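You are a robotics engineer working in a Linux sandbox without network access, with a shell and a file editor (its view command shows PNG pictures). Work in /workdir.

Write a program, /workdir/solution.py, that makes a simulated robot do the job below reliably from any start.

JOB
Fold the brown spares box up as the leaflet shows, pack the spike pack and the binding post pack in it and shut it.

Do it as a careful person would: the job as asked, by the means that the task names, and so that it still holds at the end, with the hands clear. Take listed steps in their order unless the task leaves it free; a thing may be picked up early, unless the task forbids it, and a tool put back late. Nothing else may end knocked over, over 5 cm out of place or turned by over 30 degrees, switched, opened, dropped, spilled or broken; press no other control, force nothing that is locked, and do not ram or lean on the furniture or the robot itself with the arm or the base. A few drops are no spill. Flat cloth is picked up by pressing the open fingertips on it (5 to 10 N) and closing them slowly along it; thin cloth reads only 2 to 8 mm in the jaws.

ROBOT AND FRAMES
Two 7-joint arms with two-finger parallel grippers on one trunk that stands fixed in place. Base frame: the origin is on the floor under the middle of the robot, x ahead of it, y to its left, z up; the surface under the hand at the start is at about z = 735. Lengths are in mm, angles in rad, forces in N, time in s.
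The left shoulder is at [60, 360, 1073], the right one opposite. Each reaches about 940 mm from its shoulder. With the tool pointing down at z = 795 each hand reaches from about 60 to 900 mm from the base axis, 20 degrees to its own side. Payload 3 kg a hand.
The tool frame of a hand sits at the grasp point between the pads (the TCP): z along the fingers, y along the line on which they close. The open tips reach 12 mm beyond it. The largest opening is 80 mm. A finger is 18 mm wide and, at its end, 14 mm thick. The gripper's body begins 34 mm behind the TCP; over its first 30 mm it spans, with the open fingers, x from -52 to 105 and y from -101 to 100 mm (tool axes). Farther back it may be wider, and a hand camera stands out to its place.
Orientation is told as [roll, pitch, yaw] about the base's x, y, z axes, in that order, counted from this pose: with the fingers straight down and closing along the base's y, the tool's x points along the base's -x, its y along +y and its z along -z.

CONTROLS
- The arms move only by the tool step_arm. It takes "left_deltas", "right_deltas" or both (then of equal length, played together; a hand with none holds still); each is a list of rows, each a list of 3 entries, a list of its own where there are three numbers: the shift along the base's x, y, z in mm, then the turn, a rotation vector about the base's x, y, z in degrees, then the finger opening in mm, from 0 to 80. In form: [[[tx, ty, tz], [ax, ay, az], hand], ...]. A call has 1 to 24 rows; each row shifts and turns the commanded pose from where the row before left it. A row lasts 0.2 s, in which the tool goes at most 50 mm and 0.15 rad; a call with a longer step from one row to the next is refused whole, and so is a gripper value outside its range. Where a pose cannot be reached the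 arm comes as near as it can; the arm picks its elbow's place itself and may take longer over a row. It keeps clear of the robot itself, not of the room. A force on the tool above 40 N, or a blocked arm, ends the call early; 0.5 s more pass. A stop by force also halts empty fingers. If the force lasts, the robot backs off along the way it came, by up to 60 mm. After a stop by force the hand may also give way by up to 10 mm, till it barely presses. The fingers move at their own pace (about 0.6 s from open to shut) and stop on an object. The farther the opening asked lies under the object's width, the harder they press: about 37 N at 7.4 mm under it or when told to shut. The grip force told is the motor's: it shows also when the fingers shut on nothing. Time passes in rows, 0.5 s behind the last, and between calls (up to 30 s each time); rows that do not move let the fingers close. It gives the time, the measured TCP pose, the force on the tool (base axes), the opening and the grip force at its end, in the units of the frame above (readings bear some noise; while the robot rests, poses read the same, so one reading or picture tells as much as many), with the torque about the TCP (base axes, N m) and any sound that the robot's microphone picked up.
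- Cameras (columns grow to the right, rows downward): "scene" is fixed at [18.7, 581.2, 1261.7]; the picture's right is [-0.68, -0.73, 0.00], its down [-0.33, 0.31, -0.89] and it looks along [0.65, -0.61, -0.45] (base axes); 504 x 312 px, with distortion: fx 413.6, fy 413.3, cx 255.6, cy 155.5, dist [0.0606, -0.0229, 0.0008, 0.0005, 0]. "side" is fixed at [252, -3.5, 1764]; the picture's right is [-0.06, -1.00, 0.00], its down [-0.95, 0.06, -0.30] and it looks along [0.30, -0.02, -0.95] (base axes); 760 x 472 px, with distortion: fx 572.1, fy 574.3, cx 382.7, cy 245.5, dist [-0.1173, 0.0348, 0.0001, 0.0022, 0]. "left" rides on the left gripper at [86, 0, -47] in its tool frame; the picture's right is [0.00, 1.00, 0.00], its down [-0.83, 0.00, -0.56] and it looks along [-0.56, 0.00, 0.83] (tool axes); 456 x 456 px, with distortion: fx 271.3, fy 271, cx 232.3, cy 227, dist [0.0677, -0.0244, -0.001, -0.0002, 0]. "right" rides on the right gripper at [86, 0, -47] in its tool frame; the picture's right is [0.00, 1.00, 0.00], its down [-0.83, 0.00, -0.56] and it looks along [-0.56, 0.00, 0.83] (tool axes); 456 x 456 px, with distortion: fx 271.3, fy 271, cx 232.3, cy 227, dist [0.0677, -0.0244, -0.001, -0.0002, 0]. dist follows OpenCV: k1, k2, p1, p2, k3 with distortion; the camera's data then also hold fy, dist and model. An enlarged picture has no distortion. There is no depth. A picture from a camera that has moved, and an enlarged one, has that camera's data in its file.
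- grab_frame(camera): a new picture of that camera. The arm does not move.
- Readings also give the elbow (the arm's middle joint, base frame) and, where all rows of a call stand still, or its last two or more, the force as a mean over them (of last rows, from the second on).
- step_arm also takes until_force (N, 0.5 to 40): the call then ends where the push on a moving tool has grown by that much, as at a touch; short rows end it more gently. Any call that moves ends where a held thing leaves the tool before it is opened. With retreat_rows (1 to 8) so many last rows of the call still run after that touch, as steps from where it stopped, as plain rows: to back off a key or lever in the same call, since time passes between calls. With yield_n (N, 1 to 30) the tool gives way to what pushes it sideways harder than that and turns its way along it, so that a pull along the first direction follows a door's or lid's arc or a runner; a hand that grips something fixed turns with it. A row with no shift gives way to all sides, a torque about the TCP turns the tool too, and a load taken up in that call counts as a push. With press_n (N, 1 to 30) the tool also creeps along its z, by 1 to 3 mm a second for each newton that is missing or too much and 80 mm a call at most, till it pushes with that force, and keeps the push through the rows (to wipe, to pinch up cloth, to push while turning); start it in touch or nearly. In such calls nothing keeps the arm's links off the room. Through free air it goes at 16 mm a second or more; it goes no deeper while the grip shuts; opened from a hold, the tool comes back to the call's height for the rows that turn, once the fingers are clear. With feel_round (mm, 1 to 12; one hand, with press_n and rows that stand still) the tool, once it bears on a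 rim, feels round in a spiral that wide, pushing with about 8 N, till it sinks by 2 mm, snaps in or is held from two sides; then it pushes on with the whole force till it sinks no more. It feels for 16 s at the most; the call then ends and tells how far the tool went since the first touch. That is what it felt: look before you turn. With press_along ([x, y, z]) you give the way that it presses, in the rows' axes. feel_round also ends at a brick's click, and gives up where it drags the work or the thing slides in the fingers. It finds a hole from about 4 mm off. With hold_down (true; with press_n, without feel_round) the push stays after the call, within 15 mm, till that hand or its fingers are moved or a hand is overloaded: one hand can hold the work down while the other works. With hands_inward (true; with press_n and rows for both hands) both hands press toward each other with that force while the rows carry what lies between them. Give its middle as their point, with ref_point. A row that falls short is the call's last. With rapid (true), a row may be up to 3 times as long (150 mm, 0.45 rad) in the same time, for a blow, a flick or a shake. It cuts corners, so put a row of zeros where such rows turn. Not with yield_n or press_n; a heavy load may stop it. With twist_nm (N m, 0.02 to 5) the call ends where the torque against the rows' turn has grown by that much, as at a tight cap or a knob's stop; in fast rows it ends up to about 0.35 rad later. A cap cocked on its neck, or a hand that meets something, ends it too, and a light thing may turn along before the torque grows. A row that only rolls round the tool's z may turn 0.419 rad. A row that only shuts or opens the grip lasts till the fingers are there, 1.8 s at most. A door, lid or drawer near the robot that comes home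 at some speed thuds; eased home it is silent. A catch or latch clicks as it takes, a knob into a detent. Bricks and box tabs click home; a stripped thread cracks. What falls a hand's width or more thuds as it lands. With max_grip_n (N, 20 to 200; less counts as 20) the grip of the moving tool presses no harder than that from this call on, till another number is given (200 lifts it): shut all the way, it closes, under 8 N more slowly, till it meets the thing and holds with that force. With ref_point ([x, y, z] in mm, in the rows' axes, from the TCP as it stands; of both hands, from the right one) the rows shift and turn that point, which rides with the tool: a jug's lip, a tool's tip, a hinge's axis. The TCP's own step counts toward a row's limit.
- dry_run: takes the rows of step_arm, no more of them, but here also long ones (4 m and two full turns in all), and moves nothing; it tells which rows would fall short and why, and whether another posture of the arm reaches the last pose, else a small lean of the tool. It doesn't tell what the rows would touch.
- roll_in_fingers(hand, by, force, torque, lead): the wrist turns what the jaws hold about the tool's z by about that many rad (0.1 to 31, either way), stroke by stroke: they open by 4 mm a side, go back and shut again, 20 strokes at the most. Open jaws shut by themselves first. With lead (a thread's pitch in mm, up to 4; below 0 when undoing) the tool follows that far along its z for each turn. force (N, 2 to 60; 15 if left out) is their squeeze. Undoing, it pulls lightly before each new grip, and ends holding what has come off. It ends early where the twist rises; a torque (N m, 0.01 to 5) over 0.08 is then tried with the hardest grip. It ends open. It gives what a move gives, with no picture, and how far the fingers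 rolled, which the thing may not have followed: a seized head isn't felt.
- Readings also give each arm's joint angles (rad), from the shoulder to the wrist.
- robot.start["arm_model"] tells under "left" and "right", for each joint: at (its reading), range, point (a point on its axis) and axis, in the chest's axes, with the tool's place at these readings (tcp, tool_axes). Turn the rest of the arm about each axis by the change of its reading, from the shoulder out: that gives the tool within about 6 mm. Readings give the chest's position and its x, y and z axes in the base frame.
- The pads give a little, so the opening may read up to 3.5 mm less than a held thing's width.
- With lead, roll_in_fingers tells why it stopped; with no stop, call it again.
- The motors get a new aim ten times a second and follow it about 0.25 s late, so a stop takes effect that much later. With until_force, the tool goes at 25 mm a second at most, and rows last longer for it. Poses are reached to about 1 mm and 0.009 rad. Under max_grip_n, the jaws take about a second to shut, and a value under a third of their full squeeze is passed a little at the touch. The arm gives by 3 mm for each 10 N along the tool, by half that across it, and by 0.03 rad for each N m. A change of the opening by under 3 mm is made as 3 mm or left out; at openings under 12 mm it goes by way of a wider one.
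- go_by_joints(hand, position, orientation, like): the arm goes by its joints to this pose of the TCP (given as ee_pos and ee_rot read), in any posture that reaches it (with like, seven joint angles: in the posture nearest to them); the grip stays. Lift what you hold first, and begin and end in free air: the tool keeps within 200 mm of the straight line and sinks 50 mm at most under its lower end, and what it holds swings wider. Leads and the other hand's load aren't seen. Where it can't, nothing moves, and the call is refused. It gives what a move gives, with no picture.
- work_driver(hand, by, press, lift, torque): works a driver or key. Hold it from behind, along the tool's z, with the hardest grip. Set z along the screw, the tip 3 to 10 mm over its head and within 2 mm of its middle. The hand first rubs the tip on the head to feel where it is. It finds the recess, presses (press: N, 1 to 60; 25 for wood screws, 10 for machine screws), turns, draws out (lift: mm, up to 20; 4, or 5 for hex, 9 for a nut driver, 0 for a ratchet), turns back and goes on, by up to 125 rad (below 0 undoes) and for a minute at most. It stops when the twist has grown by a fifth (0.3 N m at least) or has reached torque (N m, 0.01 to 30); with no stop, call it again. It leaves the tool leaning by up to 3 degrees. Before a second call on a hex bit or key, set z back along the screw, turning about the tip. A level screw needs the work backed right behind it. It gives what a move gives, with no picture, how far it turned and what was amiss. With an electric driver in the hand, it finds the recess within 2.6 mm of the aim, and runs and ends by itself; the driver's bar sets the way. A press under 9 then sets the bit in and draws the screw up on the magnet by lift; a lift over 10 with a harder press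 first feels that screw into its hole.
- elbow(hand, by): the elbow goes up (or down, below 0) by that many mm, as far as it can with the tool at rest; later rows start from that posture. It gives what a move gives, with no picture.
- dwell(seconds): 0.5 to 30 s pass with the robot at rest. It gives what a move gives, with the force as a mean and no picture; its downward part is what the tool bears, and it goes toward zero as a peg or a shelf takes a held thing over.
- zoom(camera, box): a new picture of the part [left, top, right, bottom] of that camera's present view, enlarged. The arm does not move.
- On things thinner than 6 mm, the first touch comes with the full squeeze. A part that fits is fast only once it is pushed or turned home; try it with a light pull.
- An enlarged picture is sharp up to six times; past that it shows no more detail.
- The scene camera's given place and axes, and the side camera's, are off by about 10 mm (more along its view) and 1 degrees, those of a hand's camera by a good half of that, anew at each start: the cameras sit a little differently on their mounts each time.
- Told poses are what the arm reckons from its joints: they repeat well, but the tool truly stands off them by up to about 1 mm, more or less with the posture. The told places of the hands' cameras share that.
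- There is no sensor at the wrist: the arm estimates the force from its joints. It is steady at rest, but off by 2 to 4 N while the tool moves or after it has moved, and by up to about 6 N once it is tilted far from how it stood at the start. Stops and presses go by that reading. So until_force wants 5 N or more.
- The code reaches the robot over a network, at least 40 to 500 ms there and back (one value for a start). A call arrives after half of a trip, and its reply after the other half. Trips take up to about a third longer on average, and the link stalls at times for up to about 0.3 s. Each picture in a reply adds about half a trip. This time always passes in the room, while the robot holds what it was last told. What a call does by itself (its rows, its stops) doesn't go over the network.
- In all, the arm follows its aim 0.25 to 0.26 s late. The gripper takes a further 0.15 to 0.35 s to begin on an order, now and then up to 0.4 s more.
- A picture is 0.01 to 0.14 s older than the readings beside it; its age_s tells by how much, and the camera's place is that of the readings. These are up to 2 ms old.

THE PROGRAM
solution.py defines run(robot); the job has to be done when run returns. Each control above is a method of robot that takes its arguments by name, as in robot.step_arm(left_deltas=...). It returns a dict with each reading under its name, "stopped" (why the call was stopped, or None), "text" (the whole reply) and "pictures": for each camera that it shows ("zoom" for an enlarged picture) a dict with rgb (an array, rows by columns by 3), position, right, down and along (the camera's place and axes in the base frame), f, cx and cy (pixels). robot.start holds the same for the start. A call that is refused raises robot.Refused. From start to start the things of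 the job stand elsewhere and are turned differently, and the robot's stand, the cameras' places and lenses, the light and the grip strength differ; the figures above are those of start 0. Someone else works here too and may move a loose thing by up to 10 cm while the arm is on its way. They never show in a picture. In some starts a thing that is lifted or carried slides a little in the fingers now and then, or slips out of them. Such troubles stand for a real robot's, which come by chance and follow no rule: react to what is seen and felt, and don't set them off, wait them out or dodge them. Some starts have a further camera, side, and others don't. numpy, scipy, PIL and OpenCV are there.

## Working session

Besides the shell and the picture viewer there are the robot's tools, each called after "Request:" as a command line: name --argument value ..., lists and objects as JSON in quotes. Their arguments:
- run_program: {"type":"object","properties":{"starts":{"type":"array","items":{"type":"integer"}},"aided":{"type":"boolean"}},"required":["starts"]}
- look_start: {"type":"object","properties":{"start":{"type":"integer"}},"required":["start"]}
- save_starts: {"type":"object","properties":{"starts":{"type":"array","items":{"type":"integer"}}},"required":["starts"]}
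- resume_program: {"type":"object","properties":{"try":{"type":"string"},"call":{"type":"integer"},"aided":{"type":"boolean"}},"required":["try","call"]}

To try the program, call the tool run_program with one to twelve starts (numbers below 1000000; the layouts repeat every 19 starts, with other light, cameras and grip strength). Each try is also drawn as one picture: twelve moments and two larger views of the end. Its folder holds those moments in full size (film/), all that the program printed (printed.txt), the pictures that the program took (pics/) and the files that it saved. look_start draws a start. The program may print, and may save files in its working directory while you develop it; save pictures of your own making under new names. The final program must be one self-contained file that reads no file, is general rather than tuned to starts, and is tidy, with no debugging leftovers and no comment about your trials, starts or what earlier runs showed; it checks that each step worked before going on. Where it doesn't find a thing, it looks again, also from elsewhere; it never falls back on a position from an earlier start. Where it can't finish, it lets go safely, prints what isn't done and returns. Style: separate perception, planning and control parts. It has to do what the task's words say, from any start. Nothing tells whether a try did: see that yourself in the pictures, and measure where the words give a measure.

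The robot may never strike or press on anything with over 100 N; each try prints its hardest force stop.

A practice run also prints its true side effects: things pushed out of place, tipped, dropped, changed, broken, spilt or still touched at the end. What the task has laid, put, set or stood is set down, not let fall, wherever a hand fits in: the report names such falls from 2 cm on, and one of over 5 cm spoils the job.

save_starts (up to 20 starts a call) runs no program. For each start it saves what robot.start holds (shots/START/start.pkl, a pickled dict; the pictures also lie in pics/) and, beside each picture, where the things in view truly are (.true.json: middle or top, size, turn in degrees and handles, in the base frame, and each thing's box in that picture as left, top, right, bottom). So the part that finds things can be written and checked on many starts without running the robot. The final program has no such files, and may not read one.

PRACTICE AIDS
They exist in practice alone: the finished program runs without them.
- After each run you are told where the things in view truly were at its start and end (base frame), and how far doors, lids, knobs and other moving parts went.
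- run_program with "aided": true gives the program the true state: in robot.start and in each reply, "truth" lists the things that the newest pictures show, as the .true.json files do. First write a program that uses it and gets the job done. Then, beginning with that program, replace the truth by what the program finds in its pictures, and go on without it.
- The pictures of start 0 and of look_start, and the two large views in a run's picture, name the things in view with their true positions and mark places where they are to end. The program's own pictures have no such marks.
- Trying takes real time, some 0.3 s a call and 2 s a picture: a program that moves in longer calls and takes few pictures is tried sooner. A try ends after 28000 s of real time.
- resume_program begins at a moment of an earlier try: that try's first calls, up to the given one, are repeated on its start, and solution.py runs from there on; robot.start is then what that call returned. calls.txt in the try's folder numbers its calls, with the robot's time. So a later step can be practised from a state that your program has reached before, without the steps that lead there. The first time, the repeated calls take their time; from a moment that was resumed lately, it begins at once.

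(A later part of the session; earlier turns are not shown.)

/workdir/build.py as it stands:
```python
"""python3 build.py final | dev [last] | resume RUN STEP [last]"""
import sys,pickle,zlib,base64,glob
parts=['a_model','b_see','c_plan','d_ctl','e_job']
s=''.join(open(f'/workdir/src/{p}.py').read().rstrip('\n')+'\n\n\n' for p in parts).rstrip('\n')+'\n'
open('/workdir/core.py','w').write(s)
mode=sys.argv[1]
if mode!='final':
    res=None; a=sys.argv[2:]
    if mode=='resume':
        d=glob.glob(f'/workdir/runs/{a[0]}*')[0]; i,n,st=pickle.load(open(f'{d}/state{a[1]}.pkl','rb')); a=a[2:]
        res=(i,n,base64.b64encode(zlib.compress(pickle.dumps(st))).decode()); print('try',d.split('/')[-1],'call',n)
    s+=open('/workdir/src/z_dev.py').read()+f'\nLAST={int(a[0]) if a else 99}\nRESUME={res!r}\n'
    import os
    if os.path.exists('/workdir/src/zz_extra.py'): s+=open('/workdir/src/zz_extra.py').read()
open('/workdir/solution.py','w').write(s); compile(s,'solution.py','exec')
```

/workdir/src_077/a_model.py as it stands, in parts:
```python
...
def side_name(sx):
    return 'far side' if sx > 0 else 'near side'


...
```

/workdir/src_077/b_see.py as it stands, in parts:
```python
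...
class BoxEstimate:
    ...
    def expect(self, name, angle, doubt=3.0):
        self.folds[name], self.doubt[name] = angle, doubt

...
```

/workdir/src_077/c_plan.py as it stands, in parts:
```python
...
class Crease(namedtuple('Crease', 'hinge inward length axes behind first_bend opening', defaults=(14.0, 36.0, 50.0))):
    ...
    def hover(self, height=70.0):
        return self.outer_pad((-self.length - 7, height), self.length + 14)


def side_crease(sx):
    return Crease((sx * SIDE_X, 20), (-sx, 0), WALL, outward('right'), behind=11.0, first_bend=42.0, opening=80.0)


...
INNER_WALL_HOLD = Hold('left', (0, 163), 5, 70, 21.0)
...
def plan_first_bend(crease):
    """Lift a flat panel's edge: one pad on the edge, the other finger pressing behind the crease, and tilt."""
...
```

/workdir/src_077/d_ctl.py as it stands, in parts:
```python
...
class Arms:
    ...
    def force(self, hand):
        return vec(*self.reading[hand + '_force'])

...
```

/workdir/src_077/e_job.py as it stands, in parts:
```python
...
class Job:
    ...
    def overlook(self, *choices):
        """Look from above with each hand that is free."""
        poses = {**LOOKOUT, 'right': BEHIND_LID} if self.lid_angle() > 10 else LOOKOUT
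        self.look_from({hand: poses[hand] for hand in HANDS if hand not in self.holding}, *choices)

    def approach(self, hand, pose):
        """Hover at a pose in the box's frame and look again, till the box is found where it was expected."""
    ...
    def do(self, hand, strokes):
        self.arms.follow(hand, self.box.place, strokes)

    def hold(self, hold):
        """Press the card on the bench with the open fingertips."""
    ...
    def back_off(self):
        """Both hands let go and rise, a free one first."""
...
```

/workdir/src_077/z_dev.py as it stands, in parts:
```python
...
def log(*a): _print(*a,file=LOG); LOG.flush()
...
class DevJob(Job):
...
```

```bash
cd /workdir && tail -45 runs/069_start2/solution.py; grep -h "EXP\|^X\|exp" runs/069_start*/log.txt | head -60; grep -m3 -n "now" runs/077_start116/texts.txt | cut -c1-300; sed -n 1,30p runs/077_start116/texts.txt | cut -c1-250
```

```text
    for h,(m,c) in d['cams'].items(): j.cameras[h].mount,j.cameras[h].cast=m,c
    j.box.place=Place(*d['place']); j.box.folds=d['folds']; j.box.doubt=d['doubt']
    j.bench=Bench.__new__(Bench); j.bench.edge,j.bench.distance=d['bench'][0],d['bench'][1].astype(float)
    j.packs={k:Place(*v) for k,v in d['packs'].items()}; j.holding={h:(v if isinstance(v,str) else Hold(*v)) for h,v in d['holding'].items()}
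    j.arms.aim={h:Pose(*v) for h,v in d['aim'].items()}; j.spy.T={**d['T'],**j.spy.T}
def run(robot):
    import zlib
    first,n0=(RESUME[0],RESUME[1]) if RESUME else (0,0)
    spy=Spy(robot,n0)
    if 'left_ee_pos' not in spy.start: spy.start=robot.dwell(seconds=.5); spy.n+=1
    job=DevJob(spy)
    if RESUME: set_state(job,pickle.loads(zlib.decompress(base64.b64decode(RESUME[2]))))
    steps=job.steps()
    try:
        for i,(name,step) in enumerate(steps):
            if i<first: continue
            if i>LAST: break
            if i: pickle.dump((i,spy.n,get_state(job)),open(f'state{i}.pkl','wb'))
            log(f'==== {i} {name} call {spy.n}'); step(); job.report('end of step')
            if i==0: log('  edge',job.bench.edge,'mounts',[c.mount.round(1) for c in job.cameras.values()],'tray',job.work_place())
        else: print('DONE',spy.clock); job.back_off()
    except (Trouble,robot.Refused) as e:
        print(f'FAILED in {i} {name}: {e}'[:200]); job.back_off()
    except Exception:
        print(traceback.format_exc()[-700:])
    finally: pickle.dump(job.meta,open('meta.pkl','wb'))

LAST=2
RESUME=None
def exp_sides(s):
    global WRIST_GIVE
    for sx in (1,-1):
        name=side_name(sx); cr=side_crease(sx)._replace(first_bend=13.0)
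        for off in (1.3,-0.8,2.0,-0.2,0.5,1.3,-0.2,0.5):
            try:
                s.hold(INNER_WALL_HOLD); s.approach('right',cr.hover(100))
                WRIST_GIVE=off; st=plan_first_bend(cr)
                s.do('right',st[:1]); m0=s.spy.tilt['right'][1]; f0=s.arms.force('right')
                s.do('right',st[1:4]); t,m=s.spy.tilt['right']; f=s.arms.force('right')-f0; g=s.arms.reading['right_grasp_force']; a0=s.spy.T[name]['now']
                s.do('right',st[4:5]); a=s.spy.T[name]['now']; g2=s.arms.reading['right_grasp_force']
                s.do('right',st[5:])
                log(f'EXP {name[:4]} off{off:+.1f} tilt{sx*t:+.1f} M{sx*(m-m0):+.2f} H{sx*f[0]:.0f} N{f[2]:.0f} g{g:.0f} a{a0:.0f} > a{a:.0f} g{g2:.0f} rest{s.spy.T[name]["now"]:.1f}')
            except Trouble as e:
                log('EXP',name,off,'trouble',str(e)[:60]); s.back_off(); s.overlook()
DevJob.fold_sides=exp_sides
EXP far  off+1.3 tilt+1.7 M-0.31 H9 N14 g10 a0 > a12 g9 rest-0.0
EXP far  off-0.8 tilt+2.2 M+0.31 H12 N15 g6 a0 > a9 g5 rest-0.1
EXP far  off+2.0 tilt+1.2 M-0.60 H8 N16 g13 a1 > a13 g11 rest-0.0
EXP far  off-0.2 tilt+2.1 M-0.15 H11 N14 g9 a0 > a10 g7 rest-0.2
EXP far  off+0.5 tilt+2.0 M-0.28 H9 N16 g11 a0 > a12 g9 rest-0.2
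EXP far  off+1.3 tilt+1.1 M-0.50 H9 N12 g10 a0 > a12 g9 rest0.0
EXP far  off-0.2 tilt+2.1 M-0.28 H10 N17 g8 a0 > a10 g7 rest-0.1
EXP far  off+0.5 tilt+2.0 M-0.21 H10 N15 g10 a0 > a11 g10 rest-0.2
EXP near off+1.3 tilt+2.0 M-0.21 H8 N16 g8 a0 > a11 g7 rest-0.1
EXP near off-0.8 tilt+2.4 M+0.96 H8 N16 g4 a0 > a8 g2 rest-0.0
EXP near off+2.0 tilt+1.8 M-0.26 H7 N12 g11 a0 > a11 g9 rest-0.1
EXP near off-0.2 tilt+2.2 M+0.89 H7 N16 g6 a0 > a9 g6 rest-0.1
EXP near off+0.5 tilt+2.1 M+0.17 H7 N13 g8 a0 > a10 g8 rest-0.1
EXP near off+1.3 tilt+1.9 M-0.45 H6 N13 g10 a0 > a11 g9 rest-0.1
EXP near off-0.2 tilt+2.2 M+0.38 H7 N12 g6 a0 > a10 g6 rest-0.1
EXP near off+0.5 tilt+2.1 M+0.24 H6 N14 g7 a0 > a10 g5 rest-0.1
EXP far  off+1.3 tilt+1.8 M-0.43 H9 N16 g6 a0 > a11 g6 rest-0.1
EXP far  off-0.8 tilt+2.2 M+0.57 H7 N16 g6 a0 > a9 g5 rest-0.1
EXP far  off+2.0 tilt+1.4 M-0.53 H6 N17 g8 a0 > a12 g8 rest-0.2
EXP far  off-0.2 tilt+2.1 M+0.12 H8 N16 g8 a0 > a10 g8 rest-0.1
EXP far  off+0.5 tilt+2.0 M-0.07 H8 N16 g7 a0 > a11 g7 rest-0.2
EXP far  off+1.3 tilt+1.9 M-0.36 H6 N14 g10 a0 > a12 g10 rest-0.0
EXP far  off-0.2 tilt+2.1 M-0.09 H10 N15 g8 a0 > a11 g7 rest-0.3
EXP far  off+0.5 tilt+1.9 M-0.49 H8 N17 g8 a0 > a11 g7 rest-0.3
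EXP near off+1.3 tilt+2.2 M-0.30 H8 N17 g11 a-0 > a11 g9 rest-0.6
EXP near off-0.8 tilt+3.9 M-0.15 H7 N12 g11 a-0 > a11 g9 rest-0.1
EXP near off+2.0 tilt+1.5 M-0.21 H8 N15 g10 a0 > a12 g9 rest-0.4
EXP near off-0.2 tilt+3.5 M-0.27 H10 N13 g10 a-0 > a11 g9 rest-0.3
EXP near off+0.5 tilt+2.8 M-0.30 H10 N14 g10 a-0 > a11 g9 rest-0.5
EXP near off+1.3 tilt+2.3 M-0.26 H11 N16 g11 a-0 > a11 g9 rest-0.3
EXP near off-0.2 tilt+3.6 M-0.29 H9 N16 g10 a-0 > a11 g9 rest-0.4
EXP near off+0.5 tilt+2.8 M-0.29 H11 N15 g10 a-0 > a11 g10 rest-0.4
EXP far  off+1.3 tilt+1.6 M-0.45 H10 N18 g11 a0 > a12 g10 rest-0.3
EXP far  off-0.8 tilt+2.2 M+0.64 H9 N17 g5 a0 > a9 g4 rest-0.1
EXP far  off+2.0 tilt+0.8 M-0.33 H9 N14 g14 a1 > a13 g13 rest-0.2
EXP far  off-0.2 tilt+2.1 M+0.14 H10 N16 g8 a0 > a10 g7 rest-0.2
EXP far  off+0.5 tilt+1.9 M-0.60 H10 N16 g12 a0 > a12 g10 rest-0.2
EXP far  off+1.3 tilt+1.5 M-0.36 H9 N16 g14 a0 > a12 g12 rest0.0
EXP far  off-0.2 tilt+2.1 M+0.33 H10 N12 g9 a0 > a10 g7 rest0.0
EXP far  off+0.5 tilt+1.8 M-0.35 H11 N13 g13 a-0 > a11 g12 rest-0.2
EXP near off+1.3 tilt+2.1 M-0.06 H2 N13 g8 a0 > a11 g8 rest-0.0
EXP near off-0.8 tilt+2.4 M+0.76 H7 N15 g3 a0 > a8 g1 rest0.0
EXP near off+2.0 tilt+1.6 M-0.34 H6 N16 g12 a0 > a12 g10 rest-0.1
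EXP near off-0.2 tilt+2.2 M+0.53 H7 N18 g7 a0 > a10 g8 rest-0.1
EXP near off+0.5 tilt+2.2 M+0.29 H4 N16 g8 a0 > a10 g6 rest-0.1
EXP near off+1.3 tilt+2.1 M+0.00 H5 N16 g10 a0 > a11 g9 rest-0.1
EXP near off-0.2 tilt+2.3 M+0.73 H7 N20 g5 a0 > a9 g4 rest-0.1
EXP near off+0.5 tilt+2.2 M+0.39 H7 N17 g8 a0 > a10 g6 rest-0.2
7894:stopped in row 5 (left hand): the held thing left the tool; the commanded pose is now the measured one
==== 1
clock: 1.8
left_ee_pos: [419.0, 189.9, 1017.5]
left_ee_rot: [0.004, -0.002, 0.002]
left_force: [1.3, 2.2, -0.8]
left_torque: [-0.27, 0.25, 0.11]
left_opening: 80.0
left_grasp_force: 0.1
left_joint angles: [0.122, -0.408, 0.319, 2.623, 0.154, 0.915, 0.325]
left_elbow: [4.0, 341.0, 1394.0]
right_ee_pos: [420.1, -219.9, 1017.1]
right_ee_rot: [0.004, 0.003, -0.002]
right_force: [0.4, 0.0, -0.4]
right_torque: [-0.18, 0.05, -0.01]
right_opening: 80.0
right_grasp_force: 0.2
right_joint angles: [0.398, -0.424, -0.03, 2.656, -0.009, 0.911, 0.379]
right_elbow: [9.8, -384.0, 1395.0]
left joints allow a turn about the tool's z of: [4.887, -2.443]
right joints allow a turn about the tool's z of: [2.443, -4.887]
chest position: [-0.2, 0.4, 1073.0]
chest axes: [[1.0, -0.0001, 0.0001], [0.0001, 1.0, -0.0003], [-0.0001, 0.0003, 1.0]]
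==== 4
clock: 4.6
left_ee_pos: [545.7, 171.1, 875.8]
left_ee_rot: [-0.004, 0.005, -0.703]
left_force: [0.1, -0.4, -0.7]
left_torque: [-0.06, 0.12, -0.04]
left_opening: 80.0
left_grasp_force: 0.2
```

```bash
cd /workdir && cat > src/zz_extra.py <<'EOF'

def exp_sides(s):
    global WRIST_GIVE
    for sx in (1,-1):
        name=side_name(sx)
        offs=((1.3,13),(0.6,13),(0.6,42),(0.6,42)) if sx>0 else ((1.5,42),(1.5,42))
        for off,top in offs:
            if s.spy.T[name]['now']>5: break
            try:
                cr=side_crease(sx)._replace(first_bend=float(top))
                s.hold(INNER_WALL_HOLD); s.approach('right',cr.hover(100))
                WRIST_GIVE=off; st=plan_first_bend(cr)
                s.do('right',st[:1]); m0=s.spy.tilt['right'][1]; f0=s.arms.force('right')
                s.do('right',st[1:4]); t,m=s.spy.tilt['right']; f=s.arms.force('right')-f0; g=s.arms.reading['right_grasp_force']; a0=s.spy.T[name]['now']
                s.do('right',st[4:5]); a=s.spy.T[name]['now']; g2=s.arms.reading['right_grasp_force']
                s.do('right',st[5:])
                log(f'EXP {name[:4]} top{top} off{off:+.1f} tilt{sx*t:+.1f} M{sx*(m-m0):+.2f} H{sx*f[0]:.0f} N{f[2]:.0f} g{g:.0f} a{a0:.1f} > a{a:.1f} g{g2:.0f} rest{s.spy.T[name]["now"]:.1f}')
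                s.box.expect(name,s.spy.T[name]['now'],1)
            except Trouble as e:
                log('EXP',name,off,'trouble',str(e)[:60]); s.back_off(); s.overlook()
    s.back_off()
DevJob.fold_sides=exp_sides
EOF
python3 build.py dev 2
```

```text
(no output)
```

Request:
run_program --starts '[116,123,126,119,117,127,129,25]' --aided true

```text
start 116: the program ran to its end; ended at 197 s after 122 calls; force stops 0; side effects: none; picture: runs/078_start116/film.png
truly, at the start (base frame, mm): brown spares box middle [517.0, -8.0, 736.0], turned 140.0 degrees; spike pack middle [630.0, 215.0, 746.0], turned -90.0 degrees; brown spares box inside top [516.0, -10.0, 738.0], turned 140.0 degrees; binding post pack middle [467.0, 288.0, 746.0], turned -109.0 degrees; oak diffuser block middle [530.0, 495.0, 760.0], turned -85.0 degrees; oak diffuser block middle [530.0, 575.0, 780.0], turned -90.0 degrees; cherry diffuser block middle [655.0, 495.0, 775.0], turned -86.0 degrees; walnut diffuser block middle [655.0, 575.0, 765.0], turned -89.0 degrees; brown spares box back wall middle [445.0, -95.0, 736.0], turned to -0.0 degrees (shut 90.0, open 0.0); brown spares box right back ear middle [355.0, -20.0, 736.0], turned to 0.0 degrees (shut 90.0, open 0.0); brown spares box lid middle [377.0, -177.0, 736.0], turned to -0.0 degrees (shut 90.0, open 0.0); brown spares box right lid wing middle [292.0, -111.0, 736.0], turned to 0.0 degrees (shut 90.0, open 0.0); brown spares box right front ear middle [498.0, 153.0, 736.0], turned to -0.0 degrees (shut 90.0, open 0.0); brown spares box right side middle [426.0, 66.0, 736.0], turned to 0.0 degrees (shut 90.0, open 0.0); brown spares box left back ear middle [535.0, -169.0, 736.0], turned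 to 0.0 degrees (shut 90.0, open 0.0); brown spares box left lid wing middle [457.0, -248.0, 736.0], turned to 0.0 degrees (shut 90.0, open 0.0)
truly, at the end (base frame, mm): brown spares box middle [542.0, -13.0, 737.0], turned -180.0 degrees; spike pack middle [635.0, 272.0, 746.0], turned 0.0 degrees; brown spares box inside top [542.0, -14.0, 738.0], turned -180.0 degrees; binding post pack middle [467.0, 288.0, 746.0], turned -109.0 degrees; brown spares box right side middle [426.0, -13.0, 743.0], turned to 15.4 degrees (shut 90.0, open 0.0); brown spares box inner wall middle [542.0, 157.0, 736.0], turned to 0.4 degrees (shut 90.0, open 0.0); brown spares box wall top middle [542.0, 129.0, 737.0], turned to -0.4 degrees (shut 90.0, open 0.0); brown spares box front wall middle [542.0, 100.0, 737.0], turned to -0.0 degrees (shut 90.0, open 0.0); brown spares box right front ear middle [426.0, 100.0, 743.0], turned to 0.0 degrees (shut 90.0, open 0.0); brown spares box left front ear middle [659.0, 100.0, 741.0], turned to 0.0 degrees (shut 90.0, open 0.0); brown spares box right back ear middle [426.0, -124.0, 743.0], turned to 0.1 degrees (shut 90.0, open 0.0); brown spares box back wall middle [543.0, -125.0, 736.0], turned to 0.0 degrees (shut 90.0, open 0.0); brown spares box left side middle [659.0, -12.0, 741.0], turned to 10.8 degrees (shut 90.0, open 0.0); brown spares box right lid wing middle [436.0, -235.0, 737.0], turned to 0.2 degrees (shut 90.0, open 0.0); brown spares box left back ear middle [659.0, -124.0, 741.0], turned to 0.1 degrees (shut 90.0, open 0.0); brown spares box lid middle [543.0, -232.0, 736.0], turned to -0.0 degrees (shut 90.0, open 0.0)
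truly, parts that move: brown spares box back wall turns from 90 (shut) to 0 (open) degrees: -0 at the start, -0.1 to -0 on the way, 0 at the end; brown spares box right back ear turns from 90 (shut) to 0 (open) degrees: 0 at the start, 0 to 0.1 on the way, 0.1 at the end; brown spares box lid turns from 90 (shut) to 0 (open) degrees: -0 at the start, -0 to 0.1 on the way, -0 at the end; brown spares box right lid wing turns from 90 (shut) to 0 (open) degrees: 0 at the start, 0 to 0.2 on the way, 0.2 at the end; brown spares box right front ear turns from 90 (shut) to 0 (open) degrees: -0 at the start, -0 to -0 on the way, 0 at the end; brown spares box right side turns from 90 (shut) to 0 (open) degrees: 0 at the start, 0 to 39.4 on the way, 15.4 at the end; brown spares box left back ear turns from 90 (shut) to 0 (open) degrees: 0 at the start, 0 to 0.1 on the way, 0.1 at the end; brown spares box left lid wing turns from 90 (shut) to 0 (open) degrees: 0 at the start, 0 to 0.1 on the way, 0.1 at the end
laying out: the spike pack is not in the fingers

start 123: the program ran to its end; ended at 139 s after 91 calls; force stops 0; side effects: none; picture: runs/078_start123/film.png
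truly, at the start (base frame, mm): brown spares box middle [495.0, -193.0, 736.0], turned -169.0 degrees; spike pack middle [636.0, 62.0, 746.0], turned -97.0 degrees; brown spares box inside top [496.0, -195.0, 738.0], turned -169.0 degrees; binding post pack middle [552.0, 175.0, 746.0], turned 32.0 degrees; brown spares box back wall middle [516.0, -304.0, 736.0], turned to -0.0 degrees (shut 90.0, open 0.0); brown spares box lid middle [536.0, -409.0, 736.0], turned to 0.0 degrees (shut 90.0, open 0.0); brown spares box left back ear middle [631.0, -282.0, 736.0], turned to 0.0 degrees (shut 90.0, open 0.0); brown spares box left lid wing middle [641.0, -393.0, 736.0], turned to 0.0 degrees (shut 90.0, open 0.0); brown spares box lid flap middle [554.0, -510.0, 736.0], turned to 0.0 degrees (shut 90.0, open 0.0); brown spares box right lid wing middle [431.0, -432.0, 736.0], turned to 0.0 degrees (shut 90.0, open 0.0); brown spares box left side middle [611.0, -172.0, 736.0], turned to 0.0 degrees (shut 90.0, open 0.0); brown spares box right back ear middle [401.0, -325.0, 736.0], turned to 0.0 degrees (shut 90.0, open 0.0); leaflet middle [861.0, 0.0, 868.0], turned 90.0 degrees; leaflet middle [858.0, -454.0, 868.0], turned -95.0 degrees; brown spares box right side middle [380.0, -215.0, 736.0], turned to 0.0 degrees (shut 90.0, open 0.0); brown spares box left front ear middle [590.0, -61.0, 736.0], turned to -0.0 degrees (shut 90.0, open 0.0)
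truly, at the end (base frame, mm): brown spares box middle [537.0, -192.0, 737.0], turned -178.0 degrees; spike pack middle [635.0, 80.0, 746.0], turned 0.0 degrees; brown spares box inside top [537.0, -194.0, 738.0], turned -178.0 degrees; binding post pack middle [552.0, 175.0, 746.0], turned 32.0 degrees; brown spares box right side middle [420.0, -197.0, 740.0], turned to 7.7 degrees (shut 90.0, open 0.0); brown spares box inner wall middle [531.0, -23.0, 736.0], turned to 0.2 degrees (shut 90.0, open 0.0); brown spares box wall top middle [532.0, -51.0, 737.0], turned to -0.2 degrees (shut 90.0, open 0.0); brown spares box front wall middle [533.0, -80.0, 737.0], turned to 0.0 degrees (shut 90.0, open 0.0); brown spares box right front ear middle [416.0, -85.0, 740.0], turned to 0.0 degrees (shut 90.0, open 0.0); brown spares box left front ear middle [649.0, -76.0, 743.0], turned to 0.0 degrees (shut 90.0, open 0.0); brown spares box right back ear middle [425.0, -309.0, 740.0], turned to 0.0 degrees (shut 90.0, open 0.0); brown spares box back wall middle [542.0, -305.0, 736.0], turned to 0.0 degrees (shut 90.0, open 0.0); brown spares box left side middle [653.0, -188.0, 743.0], turned to 15.6 degrees (shut 90.0, open 0.0); brown spares box right lid wing middle [439.0, -419.0, 737.0], turned to 0.0 degrees (shut 90.0, open 0.0); brown spares box left back ear middle [658.0, -300.0, 743.0], turned to 0.0 degrees (shut 90.0, open 0.0); brown spares box lid middle [546.0, -412.0, 736.0], turned to 0.0 degrees (shut 90.0, open 0.0)
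truly, parts that move: brown spares box back wall turns from 90 (shut) to 0 (open) degrees: -0 at the start, -0 to -0 on the way, 0 at the end; brown spares box lid turns from 90 (shut) to 0 (open) degrees: 0 at the start, 0 to 0.1 on the way, 0 at the end; brown spares box left back ear turns from 90 (shut) to 0 (open) degrees: 0 at the start, 0 to 0 on the way, 0 at the end; brown spares box left lid wing turns from 90 (shut) to 0 (open) degrees: 0 at the start, 0 to 0 on the way, 0 at the end; brown spares box lid flap turns from 90 (shut) to 0 (open) degrees: 0 at the start, 0 to 0 on the way, -0 at the end; brown spares box right lid wing turns from 90 (shut) to 0 (open) degrees: 0 at the start, 0 to 0 on the way, 0 at the end; brown spares box left side turns from 90 (shut) to 0 (open) degrees: 0 at the start, -0.1 to 39.3 on the way, 15.6 at the end; brown spares box right back ear turns from 90 (shut) to 0 (open) degrees: 0 at the start, 0 to 0 on the way, 0 at the end

start 126: the program ran to its end; ended at 164 s after 106 calls; force stops 0; side effects: none; picture: runs/078_start126/film.png
truly, at the start (base frame, mm): brown spares box middle [679.0, -163.0, 736.0], turned 157.0 degrees; spike pack middle [742.0, 171.0, 746.0], turned -82.0 degrees; brown spares box inside top [678.0, -165.0, 738.0], turned 157.0 degrees; binding post pack middle [599.0, 105.0, 746.0], turned -49.0 degrees; brown spares box right back ear middle [528.0, -222.0, 736.0], turned to 0.0 degrees (shut 90.0, open 0.0); brown spares box right lid wing middle [495.0, -328.0, 736.0], turned to 0.0 degrees (shut 90.0, open 0.0); brown spares box right side middle [571.0, -118.0, 736.0], turned to 0.0 degrees (shut 90.0, open 0.0); oak diffuser block middle [630.0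, 395.0, 760.0], turned -85.0 degrees; cherry diffuser block middle [755.0, 395.0, 775.0], turned -86.0 degrees; brown spares box back wall middle [636.0, -267.0, 736.0], turned to -0.0 degrees (shut 90.0, open 0.0); brown spares box lid middle [595.0, -366.0, 736.0], turned to 0.0 degrees (shut 90.0, open 0.0); brown spares box right front ear middle [614.0, -14.0, 736.0], turned to -0.0 degrees (shut 90.0, open 0.0); brown spares box inner wall middle [744.0, -6.0, 736.0], turned to -0.0 degrees (shut 90.0, open 0.0); oak diffuser block middle [630.0, 475.0, 780.0], turned -90.0 degrees; brown spares box wall top middle [733.0, -33.0, 736.0], turned to -0.0 degrees (shut 90.0, open 0.0); brown spares box front wall middle [722.0, -59.0, 736.0], turned to -0.0 degrees (shut 90.0, open 0.0)
truly, at the end (base frame, mm): brown spares box middle [579.0, -160.0, 737.0], turned 180.0 degrees; spike pack middle [742.0, 171.0, 746.0], turned -82.0 degrees; brown spares box inside top [579.0, -162.0, 738.0], turned 180.0 degrees; binding post pack middle [604.0, 117.0, 746.0], turned 0.0 degrees; brown spares box right side middle [462.0, -159.0, 739.0], turned to 6.4 degrees (shut 90.0, open 0.0); brown spares box inner wall middle [581.0, 9.0, 736.0], turned to 0.3 degrees (shut 90.0, open 0.0); brown spares box wall top middle [580.0, -19.0, 737.0], turned to -0.3 degrees (shut 90.0, open 0.0); brown spares box front wall middle [580.0, -48.0, 737.0], turned to -0.0 degrees (shut 90.0, open 0.0); brown spares box right front ear middle [463.0, -47.0, 739.0], turned to 0.0 degrees (shut 90.0, open 0.0); brown spares box left front ear middle [696.0, -49.0, 743.0], turned to 0.0 degrees (shut 90.0, open 0.0); brown spares box right back ear middle [461.0, -271.0, 739.0],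 turned to 0.0 degrees (shut 90.0, open 0.0); brown spares box back wall middle [578.0, -272.0, 736.0], turned to 0.0 degrees (shut 90.0, open 0.0); brown spares box left side middle [695.0, -161.0, 743.0], turned to 15.7 degrees (shut 90.0, open 0.0); brown spares box right lid wing middle [470.0, -382.0, 737.0], turned to 0.2 degrees (shut 90.0, open 0.0); brown spares box left back ear middle [694.0, -273.0, 743.0], turned to 0.0 degrees (shut 90.0, open 0.0); brown spares box lid middle [577.0, -379.0, 736.0], turned to -0.0 degrees (shut 90.0, open 0.0)
truly, parts that move: brown spares box right back ear turns from 90 (shut) to 0 (open) degrees: 0 at the start, 0 to 0.1 on the way, 0 at the end; brown spares box right lid wing turns from 90 (shut) to 0 (open) degrees: 0 at the start, 0 to 0.2 on the way, 0.2 at the end; brown spares box right side turns from 90 (shut) to 0 (open) degrees: 0 at the start, -0.1 to 6.4 on the way, 6.4 at the end; brown spares box back wall turns from 90 (shut) to 0 (open) degrees: -0 at the start, -0.1 to 0.2 on the way, 0 at the end; brown spares box lid turns from 90 (shut) to 0 (open) degrees: 0 at the start, -0.2 to 0.1 on the way, -0 at the end; brown spares box right front ear turns from 90 (shut) to 0 (open) degrees: -0 at the start, -0 to -0 on the way, 0 at the end; brown spares box inner wall turns from 90 (shut) to 0 (open) degrees: -0 at the start, -0 to 0.5 on the way, 0.3 at the end; brown spares box wall top turns from 90 (shut) to 0 (open) degrees: -0 at the start, -0.4 to -0 on the way, -0.3 at the end

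start 119: the program ran to its end; ended at 162 s after 101 calls; force stops 0; side effects: none; picture: runs/078_start119/film.png
truly, at the start (base frame, mm): brown spares box middle [476.0, -203.0, 736.0], turned -170.0 degrees; spike pack middle [511.0, 77.0, 746.0], turned 121.0 degrees; brown spares box inside top [476.0, -205.0, 738.0], turned -170.0 degrees; binding post pack middle [389.0, 77.0, 746.0], turned 69.0 degrees; brown spares box back wall middle [496.0, -314.0, 736.0], turned to -0.0 degrees (shut 90.0, open 0.0); brown spares box right side middle [361.0, -225.0, 736.0], turned to 0.0 degrees (shut 90.0, open 0.0); brown spares box left side middle [591.0, -182.0, 736.0], turned to 0.0 degrees (shut 90.0, open 0.0); brown spares box front wall middle [456.0, -93.0, 736.0], turned to -0.0 degrees (shut 90.0, open 0.0); brown spares box right back ear middle [381.0, -334.0, 736.0], turned to 0.0 degrees (shut 90.0, open 0.0); brown spares box left back ear middle [611.0, -292.0, 736.0], turned to 0.0 degrees (shut 90.0, open 0.0); brown spares box wall top middle [450.0, -65.0, 736.0], turned to -0.0 degrees (shut 90.0, open 0.0); brown spares box right front ear middle [341.0, -114.0, 736.0], turned to -0.0 degrees (shut 90.0, open 0.0); brown spares box inner wall middle [445.0, -37.0, 736.0], turned to -0.0 degrees (shut 90.0, open 0.0); brown spares box left front ear middle [571.0, -72.0, 736.0], turned to -0.0 degrees (shut 90.0, open 0.0); brown spares box lid middle [515.0, -419.0, 736.0], turned to 0.0 degrees (shut 90.0, open 0.0); brown spares box right lid wing middle [411.0, -442.0, 736.0], turned to 0.0 degrees (shut 90.0, open 0.0)
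truly, at the end (base frame, mm): brown spares box middle [480.0, -203.0, 737.0], turned 179.0 degrees; spike pack middle [511.0, 77.0, 746.0], turned 121.0 degrees; brown spares box inside top [480.0, -205.0, 738.0], turned 179.0 degrees; binding post pack middle [389.0, 80.0, 746.0], turned -180.0 degrees; brown spares box right side middle [364.0, -202.0, 740.0], turned to 7.1 degrees (shut 90.0, open 0.0); brown spares box inner wall middle [482.0, -34.0, 736.0], turned to 0.3 degrees (shut 90.0, open 0.0); brown spares box wall top middle [482.0, -62.0, 737.0], turned to -0.3 degrees (shut 90.0, open 0.0); brown spares box front wall middle [482.0, -91.0, 737.0], turned to 0.0 degrees (shut 90.0, open 0.0); brown spares box right front ear middle [365.0, -90.0, 740.0], turned to 0.1 degrees (shut 90.0, open 0.0); brown spares box left front ear middle [598.0, -92.0, 739.0], turned to 0.0 degrees (shut 90.0, open 0.0); brown spares box right back ear middle [363.0, -314.0, 740.0], turned to 0.0 degrees (shut 90.0, open 0.0); brown spares box back wall middle [479.0, -315.0, 736.0], turned to 0.0 degrees (shut 90.0, open 0.0); brown spares box left side middle [598.0, -204.0, 739.0], turned to 5.8 degrees (shut 90.0, open 0.0); brown spares box right lid wing middle [372.0, -425.0, 737.0], turned to 0.1 degrees (shut 90.0, open 0.0); brown spares box left back ear middle [596.0, -316.0, 739.0], turned to 0.0 degrees (shut 90.0, open 0.0); brown spares box lid middle [478.0, -422.0, 736.0], turned to -0.0 degrees (shut 90.0, open 0.0)
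truly, parts that move: brown spares box back wall turns from 90 (shut) to 0 (open) degrees: -0 at the start, -0.2 to -0 on the way, 0 at the end; brown spares box right side turns from 90 (shut) to 0 (open) degrees: 0 at the start, 0 to 7.1 on the way, 7.1 at the end; brown spares box left side turns from 90 (shut) to 0 (open) degrees: 0 at the start, -0.2 to 12.6 on the way, 5.8 at the end; brown spares box front wall turns from 90 (shut) to 0 (open) degrees: -0 at the start, -0.2 to -0 on the way, 0 at the end; brown spares box right back ear turns from 90 (shut) to 0 (open) degrees: 0 at the start, 0 to 0 on the way, 0 at the end; brown spares box left back ear turns from 90 (shut) to 0 (open) degrees: 0 at the start, 0 to 0 on the way, 0 at the end; brown spares box wall top turns from 90 (shut) to 0 (open) degrees: -0 at the start, -0.4 to -0 on the way, -0.3 at the end; brown spares box right front ear turns from 90 (shut) to 0 (open) degrees: -0 at the start, -0 to 0.1 on the way, 0.1 at the end

start 117: the program ran to its end; ended at 151 s after 84 calls; force stops 1, the hardest at 40 N; side effects: none; picture: runs/078_start117/film.png
truly, at the start (base frame, mm): brown spares box middle [588.0, -169.0, 736.0], turned -178.0 degrees; spike pack middle [704.0, 99.0, 746.0], turned -17.0 degrees; brown spares box inside top [588.0, -170.0, 738.0], turned -178.0 degrees; binding post pack middle [493.0, 144.0, 746.0], turned 16.0 degrees; brown spares box back wall middle [593.0, -281.0, 736.0], turned to -0.0 degrees (shut 90.0, open 0.0); brown spares box left side middle [705.0, -164.0, 736.0], turned to 0.0 degrees (shut 90.0, open 0.0); brown spares box left back ear middle [710.0, -276.0, 736.0], turned to 0.0 degrees (shut 90.0, open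 0.0); brown spares box right side middle [471.0, -173.0, 736.0], turned to 0.0 degrees (shut 90.0, open 0.0); brown spares box right back ear middle [476.0, -285.0, 736.0], turned to 0.0 degrees (shut 90.0, open 0.0); brown spares box lid middle [597.0, -388.0, 736.0], turned to 0.0 degrees (shut 90.0, open 0.0); brown spares box front wall middle [584.0, -56.0, 736.0], turned to -0.0 degrees (shut 90.0, open 0.0); brown spares box left lid wing middle [704.0, -387.0, 736.0], turned to 0.0 degrees (shut 90.0, open 0.0); brown spares box left front ear middle [701.0, -52.0, 736.0], turned to -0.0 degrees (shut 90.0, open 0.0); cherry diffuser block middle [655.0, 445.0, 775.0], turned -86.0 degrees; brown spares box inner wall middle [582.0, 1.0, 736.0], turned to -0.0 degrees (shut 90.0, open 0.0); brown spares box wall top middle [583.0, -28.0, 736.0], turned to -0.0 degrees (shut 90.0, open 0.0)
truly, at the end (base frame, mm): brown spares box middle [533.0, -166.0, 737.0], turned 179.0 degrees; spike pack middle [704.0, 99.0, 746.0], turned -17.0 degrees; brown spares box inside top [533.0, -168.0, 738.0], turned 179.0 degrees; binding post pack middle [493.0, 144.0, 746.0], turned 16.0 degrees; brown spares box right side middle [417.0, -165.0, 743.0], turned to 15.8 degrees (shut 90.0, open 0.0); brown spares box inner wall middle [536.0, 3.0, 736.0], turned to 0.1 degrees (shut 90.0, open 0.0); brown spares box wall top middle [535.0, -25.0, 737.0], turned to -0.1 degrees (shut 90.0, open 0.0); brown spares box front wall middle [535.0, -54.0, 737.0], turned to -0.0 degrees (shut 90.0, open 0.0); brown spares box right front ear middle [419.0, -52.0, 743.0], turned to 0.0 degrees (shut 90.0, open 0.0); brown spares box left front ear middle [652.0, -55.0, 739.0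], turned to 0.0 degrees (shut 90.0, open 0.0); brown spares box right back ear middle [416.0, -276.0, 743.0], turned to 0.1 degrees (shut 90.0, open 0.0); brown spares box back wall middle [532.0, -279.0, 736.0], turned to 0.0 degrees (shut 90.0, open 0.0); brown spares box left side middle [650.0, -168.0, 739.0], turned to 6.0 degrees (shut 90.0, open 0.0); brown spares box right lid wing middle [423.0, -387.0, 737.0], turned to 0.1 degrees (shut 90.0, open 0.0); brown spares box left back ear middle [649.0, -280.0, 739.0], turned to 0.0 degrees (shut 90.0, open 0.0); brown spares box lid middle [530.0, -386.0, 736.0], turned to 0.0 degrees (shut 90.0, open 0.0)
truly, parts that move: brown spares box back wall turns from 90 (shut) to 0 (open) degrees: -0 at the start, -0.1 to -0 on the way, 0 at the end; brown spares box left side turns from 90 (shut) to 0 (open) degrees: 0 at the start, -0.2 to 12.1 on the way, 6 at the end; brown spares box left back ear turns from 90 (shut) to 0 (open) degrees: 0 at the start, 0 to 0.1 on the way, 0 at the end; brown spares box right side turns from 90 (shut) to 0 (open) degrees: 0 at the start, 0 to 40.1 on the way, 15.8 at the end; brown spares box right back ear turns from 90 (shut) to 0 (open) degrees: 0 at the start, 0 to 0.1 on the way, 0.1 at the end; brown spares box lid turns from 90 (shut) to 0 (open) degrees: 0 at the start, 0 to 0.1 on the way, 0 at the end; brown spares box front wall turns from 90 (shut) to 0 (open) degrees: -0 at the start, -0.2 to -0 on the way, -0 at the end; brown spares box left lid wing turns from 90 (shut) to 0 (open) degrees: 0 at the start, 0 to 0.1 on the way, 0.1 at the end

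start 127: the program ran to its end; ended at 146 s after 90 calls; force stops 0; side effects: none; picture: runs/078_start127/film.png
truly, at the start (base frame, mm): brown spares box middle [591.0, -16.0, 736.0], turned -176.0 degrees; spike pack middle [731.0, 188.0, 746.0], turned 151.0 degrees; brown spares box inside top [591.0, -17.0, 738.0], turned -176.0 degrees; binding post pack middle [606.0, 299.0, 746.0], turned 28.0 degrees; brown spares box back wall middle [598.0, -128.0, 736.0], turned to -0.0 degrees (shut 90.0, open 0.0); brown spares box lid middle [605.0, -235.0, 736.0], turned to 0.0 degrees (shut 90.0, open 0.0); brown spares box left lid wing middle [712.0, -231.0, 736.0], turned to 0.0 degrees (shut 90.0, open 0.0); brown spares box left back ear middle [715.0, -120.0, 736.0], turned to 0.0 degrees (shut 90.0, open 0.0); brown spares box right lid wing middle [498.0, -245.0, 736.0], turned to 0.0 degrees (shut 90.0, open 0.0); brown spares box right back ear middle [481.0, -135.0, 736.0], turned to 0.0 degrees (shut 90.0, open 0.0); brown spares box lid flap middle [611.0, -337.0, 736.0], turned to 0.0 degrees (shut 90.0, open 0.0); oak diffuser block middle [630.0, 495.0, 760.0], turned -85.0 degrees; brown spares box left side middle [708.0, -8.0, 736.0], turned to 0.0 degrees (shut 90.0, open 0.0); brown spares box right side middle [474.0, -23.0, 736.0], turned to -0.0 degrees (shut 90.0, open 0.0); oak diffuser block middle [630.0, 575.0, 780.0], turned -90.0 degrees; cherry diffuser block middle [755.0, 495.0, 775.0], turned -86.0 degrees
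truly, at the end (base frame, mm): brown spares box middle [584.0, -16.0, 737.0], turned -180.0 degrees; spike pack middle [710.0, 357.0, 746.0], turned -180.0 degrees; brown spares box inside top [584.0, -18.0, 738.0], turned -180.0 degrees; binding post pack middle [606.0, 299.0, 746.0], turned 28.0 degrees; brown spares box right side middle [468.0, -17.0, 744.0], turned to 16.0 degrees (shut 90.0, open 0.0); brown spares box inner wall middle [584.0, 153.0, 737.0], turned to 0.3 degrees (shut 90.0, open 0.0); brown spares box wall top middle [584.0, 125.0, 737.0], turned to -0.3 degrees (shut 90.0, open 0.0); brown spares box front wall middle [584.0, 96.0, 737.0], turned to 0.0 degrees (shut 90.0, open 0.0); brown spares box right front ear middle [468.0, 96.0, 744.0], turned to 0.1 degrees (shut 90.0, open 0.0); brown spares box left front ear middle [700.0, 96.0, 743.0], turned to 0.0 degrees (shut 90.0, open 0.0); brown spares box right back ear middle [468.0, -129.0, 744.0], turned to 0.0 degrees (shut 90.0, open 0.0); brown spares box back wall middle [584.0, -129.0, 736.0], turned to 0.0 degrees (shut 90.0, open 0.0); brown spares box left side middle [700.0, -16.0, 743.0], turned to 15.3 degrees (shut 90.0, open 0.0); brown spares box right lid wing middle [478.0, -239.0, 737.0], turned to 0.0 degrees (shut 90.0, open 0.0); brown spares box left back ear middle [701.0, -128.0, 743.0], turned to 0.0 degrees (shut 90.0, open 0.0); brown spares box lid middle [585.0, -236.0, 736.0], turned to 0.0 degrees (shut 90.0, open 0.0)
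truly, parts that move: brown spares box back wall turns from 90 (shut) to 0 (open) degrees: -0 at the start, -0.1 to -0 on the way, 0 at the end; brown spares box lid turns from 90 (shut) to 0 (open) degrees: 0 at the start, 0 to 0.1 on the way, 0 at the end; brown spares box left lid wing turns from 90 (shut) to 0 (open) degrees: 0 at the start, 0 to 0 on the way, 0 at the end; brown spares box left back ear turns from 90 (shut) to 0 (open) degrees: 0 at the start, 0 to 0 on the way, 0 at the end; brown spares box right lid wing turns from 90 (shut) to 0 (open) degrees: 0 at the start, 0 to 0.1 on the way, 0 at the end; brown spares box right back ear turns from 90 (shut) to 0 (open) degrees: 0 at the start, 0 to 0 on the way, 0 at the end; brown spares box lid flap turns from 90 (shut) to 0 (open) degrees: 0 at the start, 0 to 0 on the way, -0 at the end; brown spares box left side turns from 90 (shut) to 0 (open) degrees: 0 at the start, -0.2 to 38.9 on the way, 15.3 at the end

start 129: the program ran to its end; ended at 143 s after 90 calls; force stops 0; side effects: none; picture: runs/078_start129/film.png
truly, at the start (base frame, mm): brown spares box middle [550.0, -196.0, 736.0], turned 175.0 degrees; spike pack middle [649.0, 53.0, 746.0], turned -62.0 degrees; brown spares box inside top [550.0, -198.0, 738.0], turned 175.0 degrees; binding post pack middle [498.0, 145.0, 746.0], turned -2.0 degrees; cherry diffuser block middle [605.0, 395.0, 775.0], turned -86.0 degrees; brown spares box back wall middle [539.0, -308.0, 736.0], turned to -0.0 degrees (shut 90.0, open 0.0); brown spares box right back ear middle [423.0, -296.0, 736.0], turned to 0.0 degrees (shut 90.0, open 0.0); brown spares box right side middle [433.0, -185.0, 736.0], turned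 to 0.0 degrees (shut 90.0, open 0.0); leaflet middle [811.0, 0.0, 868.0], turned 90.0 degrees; brown spares box right lid wing middle [423.0, -408.0, 736.0], turned to 0.0 degrees (shut 90.0, open 0.0); brown spares box lid middle [529.0, -414.0, 736.0], turned to 0.0 degrees (shut 90.0, open 0.0); brown spares box inner wall middle [566.0, -27.0, 736.0], turned to -0.0 degrees (shut 90.0, open 0.0); oak diffuser block middle [480.0, 395.0, 760.0], turned -85.0 degrees; brown spares box left back ear middle [656.0, -318.0, 736.0], turned to 0.0 degrees (shut 90.0, open 0.0); brown spares box wall top middle [563.0, -56.0, 736.0], turned to -0.0 degrees (shut 90.0, open 0.0); brown spares box left side middle [667.0, -207.0, 736.0], turned to 0.0 degrees (shut 90.0, open 0.0)
truly, at the end (base frame, mm): brown spares box middle [489.0, -195.0, 737.0], turned -179.0 degrees; spike pack middle [611.0, 80.0, 746.0], turned 0.0 degrees; brown spares box inside top [489.0, -197.0, 738.0], turned -179.0 degrees; binding post pack middle [498.0, 145.0, 746.0], turned -2.0 degrees; brown spares box right side middle [373.0, -196.0, 741.0], turned to 10.4 degrees (shut 90.0, open 0.0); brown spares box inner wall middle [488.0, -26.0, 736.0], turned to 0.3 degrees (shut 90.0, open 0.0); brown spares box wall top middle [488.0, -54.0, 737.0], turned to -0.3 degrees (shut 90.0, open 0.0); brown spares box front wall middle [488.0, -83.0, 737.0], turned to 0.0 degrees (shut 90.0, open 0.0); brown spares box right front ear middle [372.0, -84.0, 741.0], turned to 0.0 degrees (shut 90.0, open 0.0); brown spares box left front ear middle [604.0, -82.0, 744.0], turned to 0.0 degrees (shut 90.0, open 0.0); brown spares box right back ear middle [374.0, -308.0, 741.0], turned to 0.1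 degrees (shut 90.0, open 0.0); brown spares box back wall middle [490.0, -308.0, 736.0], turned to 0.0 degrees (shut 90.0, open 0.0); brown spares box left side middle [605.0, -194.0, 744.0], turned to 15.9 degrees (shut 90.0, open 0.0); brown spares box right lid wing middle [384.0, -419.0, 737.0], turned to 0.2 degrees (shut 90.0, open 0.0); brown spares box left back ear middle [606.0, -306.0, 744.0], turned to 0.0 degrees (shut 90.0, open 0.0); brown spares box lid middle [491.0, -415.0, 736.0], turned to -0.0 degrees (shut 90.0, open 0.0)
truly, parts that move: brown spares box back wall turns from 90 (shut) to 0 (open) degrees: -0 at the start, -0.1 to -0 on the way, 0 at the end; brown spares box right back ear turns from 90 (shut) to 0 (open) degrees: 0 at the start, 0 to 0.1 on the way, 0.1 at the end; brown spares box right side turns from 90 (shut) to 0 (open) degrees: 0 at the start, 0 to 10.4 on the way, 10.4 at the end; brown spares box right lid wing turns from 90 (shut) to 0 (open) degrees: 0 at the start, 0 to 0.2 on the way, 0.2 at the end; brown spares box lid turns from 90 (shut) to 0 (open) degrees: 0 at the start, 0 to 0.1 on the way, -0 at the end; brown spares box inner wall turns from 90 (shut) to 0 (open) degrees: -0 at the start, -0 to 0.4 on the way, 0.3 at the end; brown spares box left back ear turns from 90 (shut) to 0 (open) degrees: 0 at the start, 0 to 0.1 on the way, 0 at the end; brown spares box wall top turns from 90 (shut) to 0 (open) degrees: -0 at the start, -0.4 to -0 on the way, -0.3 at the end

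start 25: the program ran to its end; ended at 202 s after 111 calls; force stops 1, the hardest at 40 N; side effects: none; picture: runs/078_start25/film.png
truly, at the start (base frame, mm): brown spares box middle [590.0, -136.0, 736.0], turned 179.0 degrees; spike pack middle [610.0, 122.0, 746.0], turned -73.0 degrees; brown spares box inside top [590.0, -137.0, 738.0], turned 179.0 degrees; binding post pack middle [762.0, 206.0, 746.0], turned 168.0 degrees; brown spares box right side middle [472.0, -134.0, 736.0], turned to -0.0 degrees (shut 90.0, open 0.0); brown spares box right back ear middle [471.0, -246.0, 736.0], turned to 0.0 degrees (shut 90.0, open 0.0); oak diffuser block middle [630.0, 445.0, 760.0], turned -85.0 degrees; brown spares box back wall middle [588.0, -248.0, 736.0], turned to -0.0 degrees (shut 90.0, open 0.0); brown spares box right front ear middle [474.0, -21.0, 736.0], turned to -0.0 degrees (shut 90.0, open 0.0); brown spares box right lid wing middle [479.0, -356.0, 736.0], turned to 0.0 degrees (shut 90.0, open 0.0); cherry diffuser block middle [755.0, 445.0, 775.0], turned -86.0 degrees; oak diffuser block middle [630.0, 525.0, 780.0], turned -90.0 degrees; brown spares box lid middle [586.0, -355.0, 736.0], turned to 0.0 degrees (shut 90.0, open 0.0); brown spares box front wall middle [591.0, -23.0, 736.0], turned to -0.0 degrees (shut 90.0, open 0.0); brown spares box wall top middle [592.0, 6.0, 736.0], turned to -0.0 degrees (shut 90.0, open 0.0); brown spares box left side middle [707.0, -137.0, 736.0], turned to 0.0 degrees (shut 90.0, open 0.0)
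truly, at the end (base frame, mm): brown spares box middle [580.0, -134.0, 737.0], turned 179.0 degrees; spike pack middle [615.0, 140.0, 746.0], turned 0.0 degrees; brown spares box inside top [580.0, -136.0, 738.0], turned 179.0 degrees; binding post pack middle [762.0, 206.0, 746.0], turned 168.0 degrees; brown spares box right side middle [464.0, -132.0, 743.0], turned to 15.7 degrees (shut 90.0, open 0.0); brown spares box inner wall middle [583.0, 35.0, 736.0], turned to 0.2 degrees (shut 90.0, open 0.0); brown spares box wall top middle [583.0, 7.0, 737.0], turned to -0.2 degrees (shut 90.0, open 0.0); brown spares box front wall middle [582.0, -22.0, 737.0], turned to 0.0 degrees (shut 90.0, open 0.0); brown spares box right front ear middle [466.0, -19.0, 743.0], turned to 0.1 degrees (shut 90.0, open 0.0); brown spares box left front ear middle [699.0, -24.0, 741.0], turned to 0.0 degrees (shut 90.0, open 0.0); brown spares box right back ear middle [462.0, -244.0, 743.0], turned to 0.0 degrees (shut 90.0, open 0.0); brown spares box back wall middle [578.0, -246.0, 736.0], turned to 0.0 degrees (shut 90.0, open 0.0); brown spares box left side middle [697.0, -136.0, 741.0], turned to 9.6 degrees (shut 90.0, open 0.0); brown spares box right lid wing middle [469.0, -355.0, 737.0], turned to 0.0 degrees (shut 90.0, open 0.0); brown spares box left back ear middle [695.0, -248.0, 741.0], turned to 0.0 degrees (shut 90.0, open 0.0); brown spares box lid middle [576.0, -353.0, 736.0], turned to 0.0 degrees (shut 90.0, open 0.0)
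truly, parts that move: brown spares box right side turns from 90 (shut) to 0 (open) degrees: -0 at the start, -0.1 to 39.4 on the way, 15.7 at the end; brown spares box right back ear turns from 90 (shut) to 0 (open) degrees: 0 at the start, 0 to 0 on the way, 0 at the end; brown spares box back wall turns from 90 (shut) to 0 (open) degrees: -0 at the start, -0.2 to -0 on the way, 0 at the end; brown spares box right front ear turns from 90 (shut) to 0 (open) degrees: -0 at the start, -0 to 0.1 on the way, 0.1 at the end; brown spares box right lid wing turns from 90 (shut) to 0 (open) degrees: 0 at the start, 0 to 0.1 on the way, 0 at the end; brown spares box lid turns from 90 (shut) to 0 (open) degrees: 0 at the start, 0 to 0.2 on the way, 0 at the end; brown spares box front wall turns from 90 (shut) to 0 (open) degrees: -0 at the start, -0.3 to -0 on the way, 0 at the end; brown spares box wall top turns from 90 (shut) to 0 (open) degrees: -0 at the start, -0.3 to -0 on the way, -0.2 at the end
```

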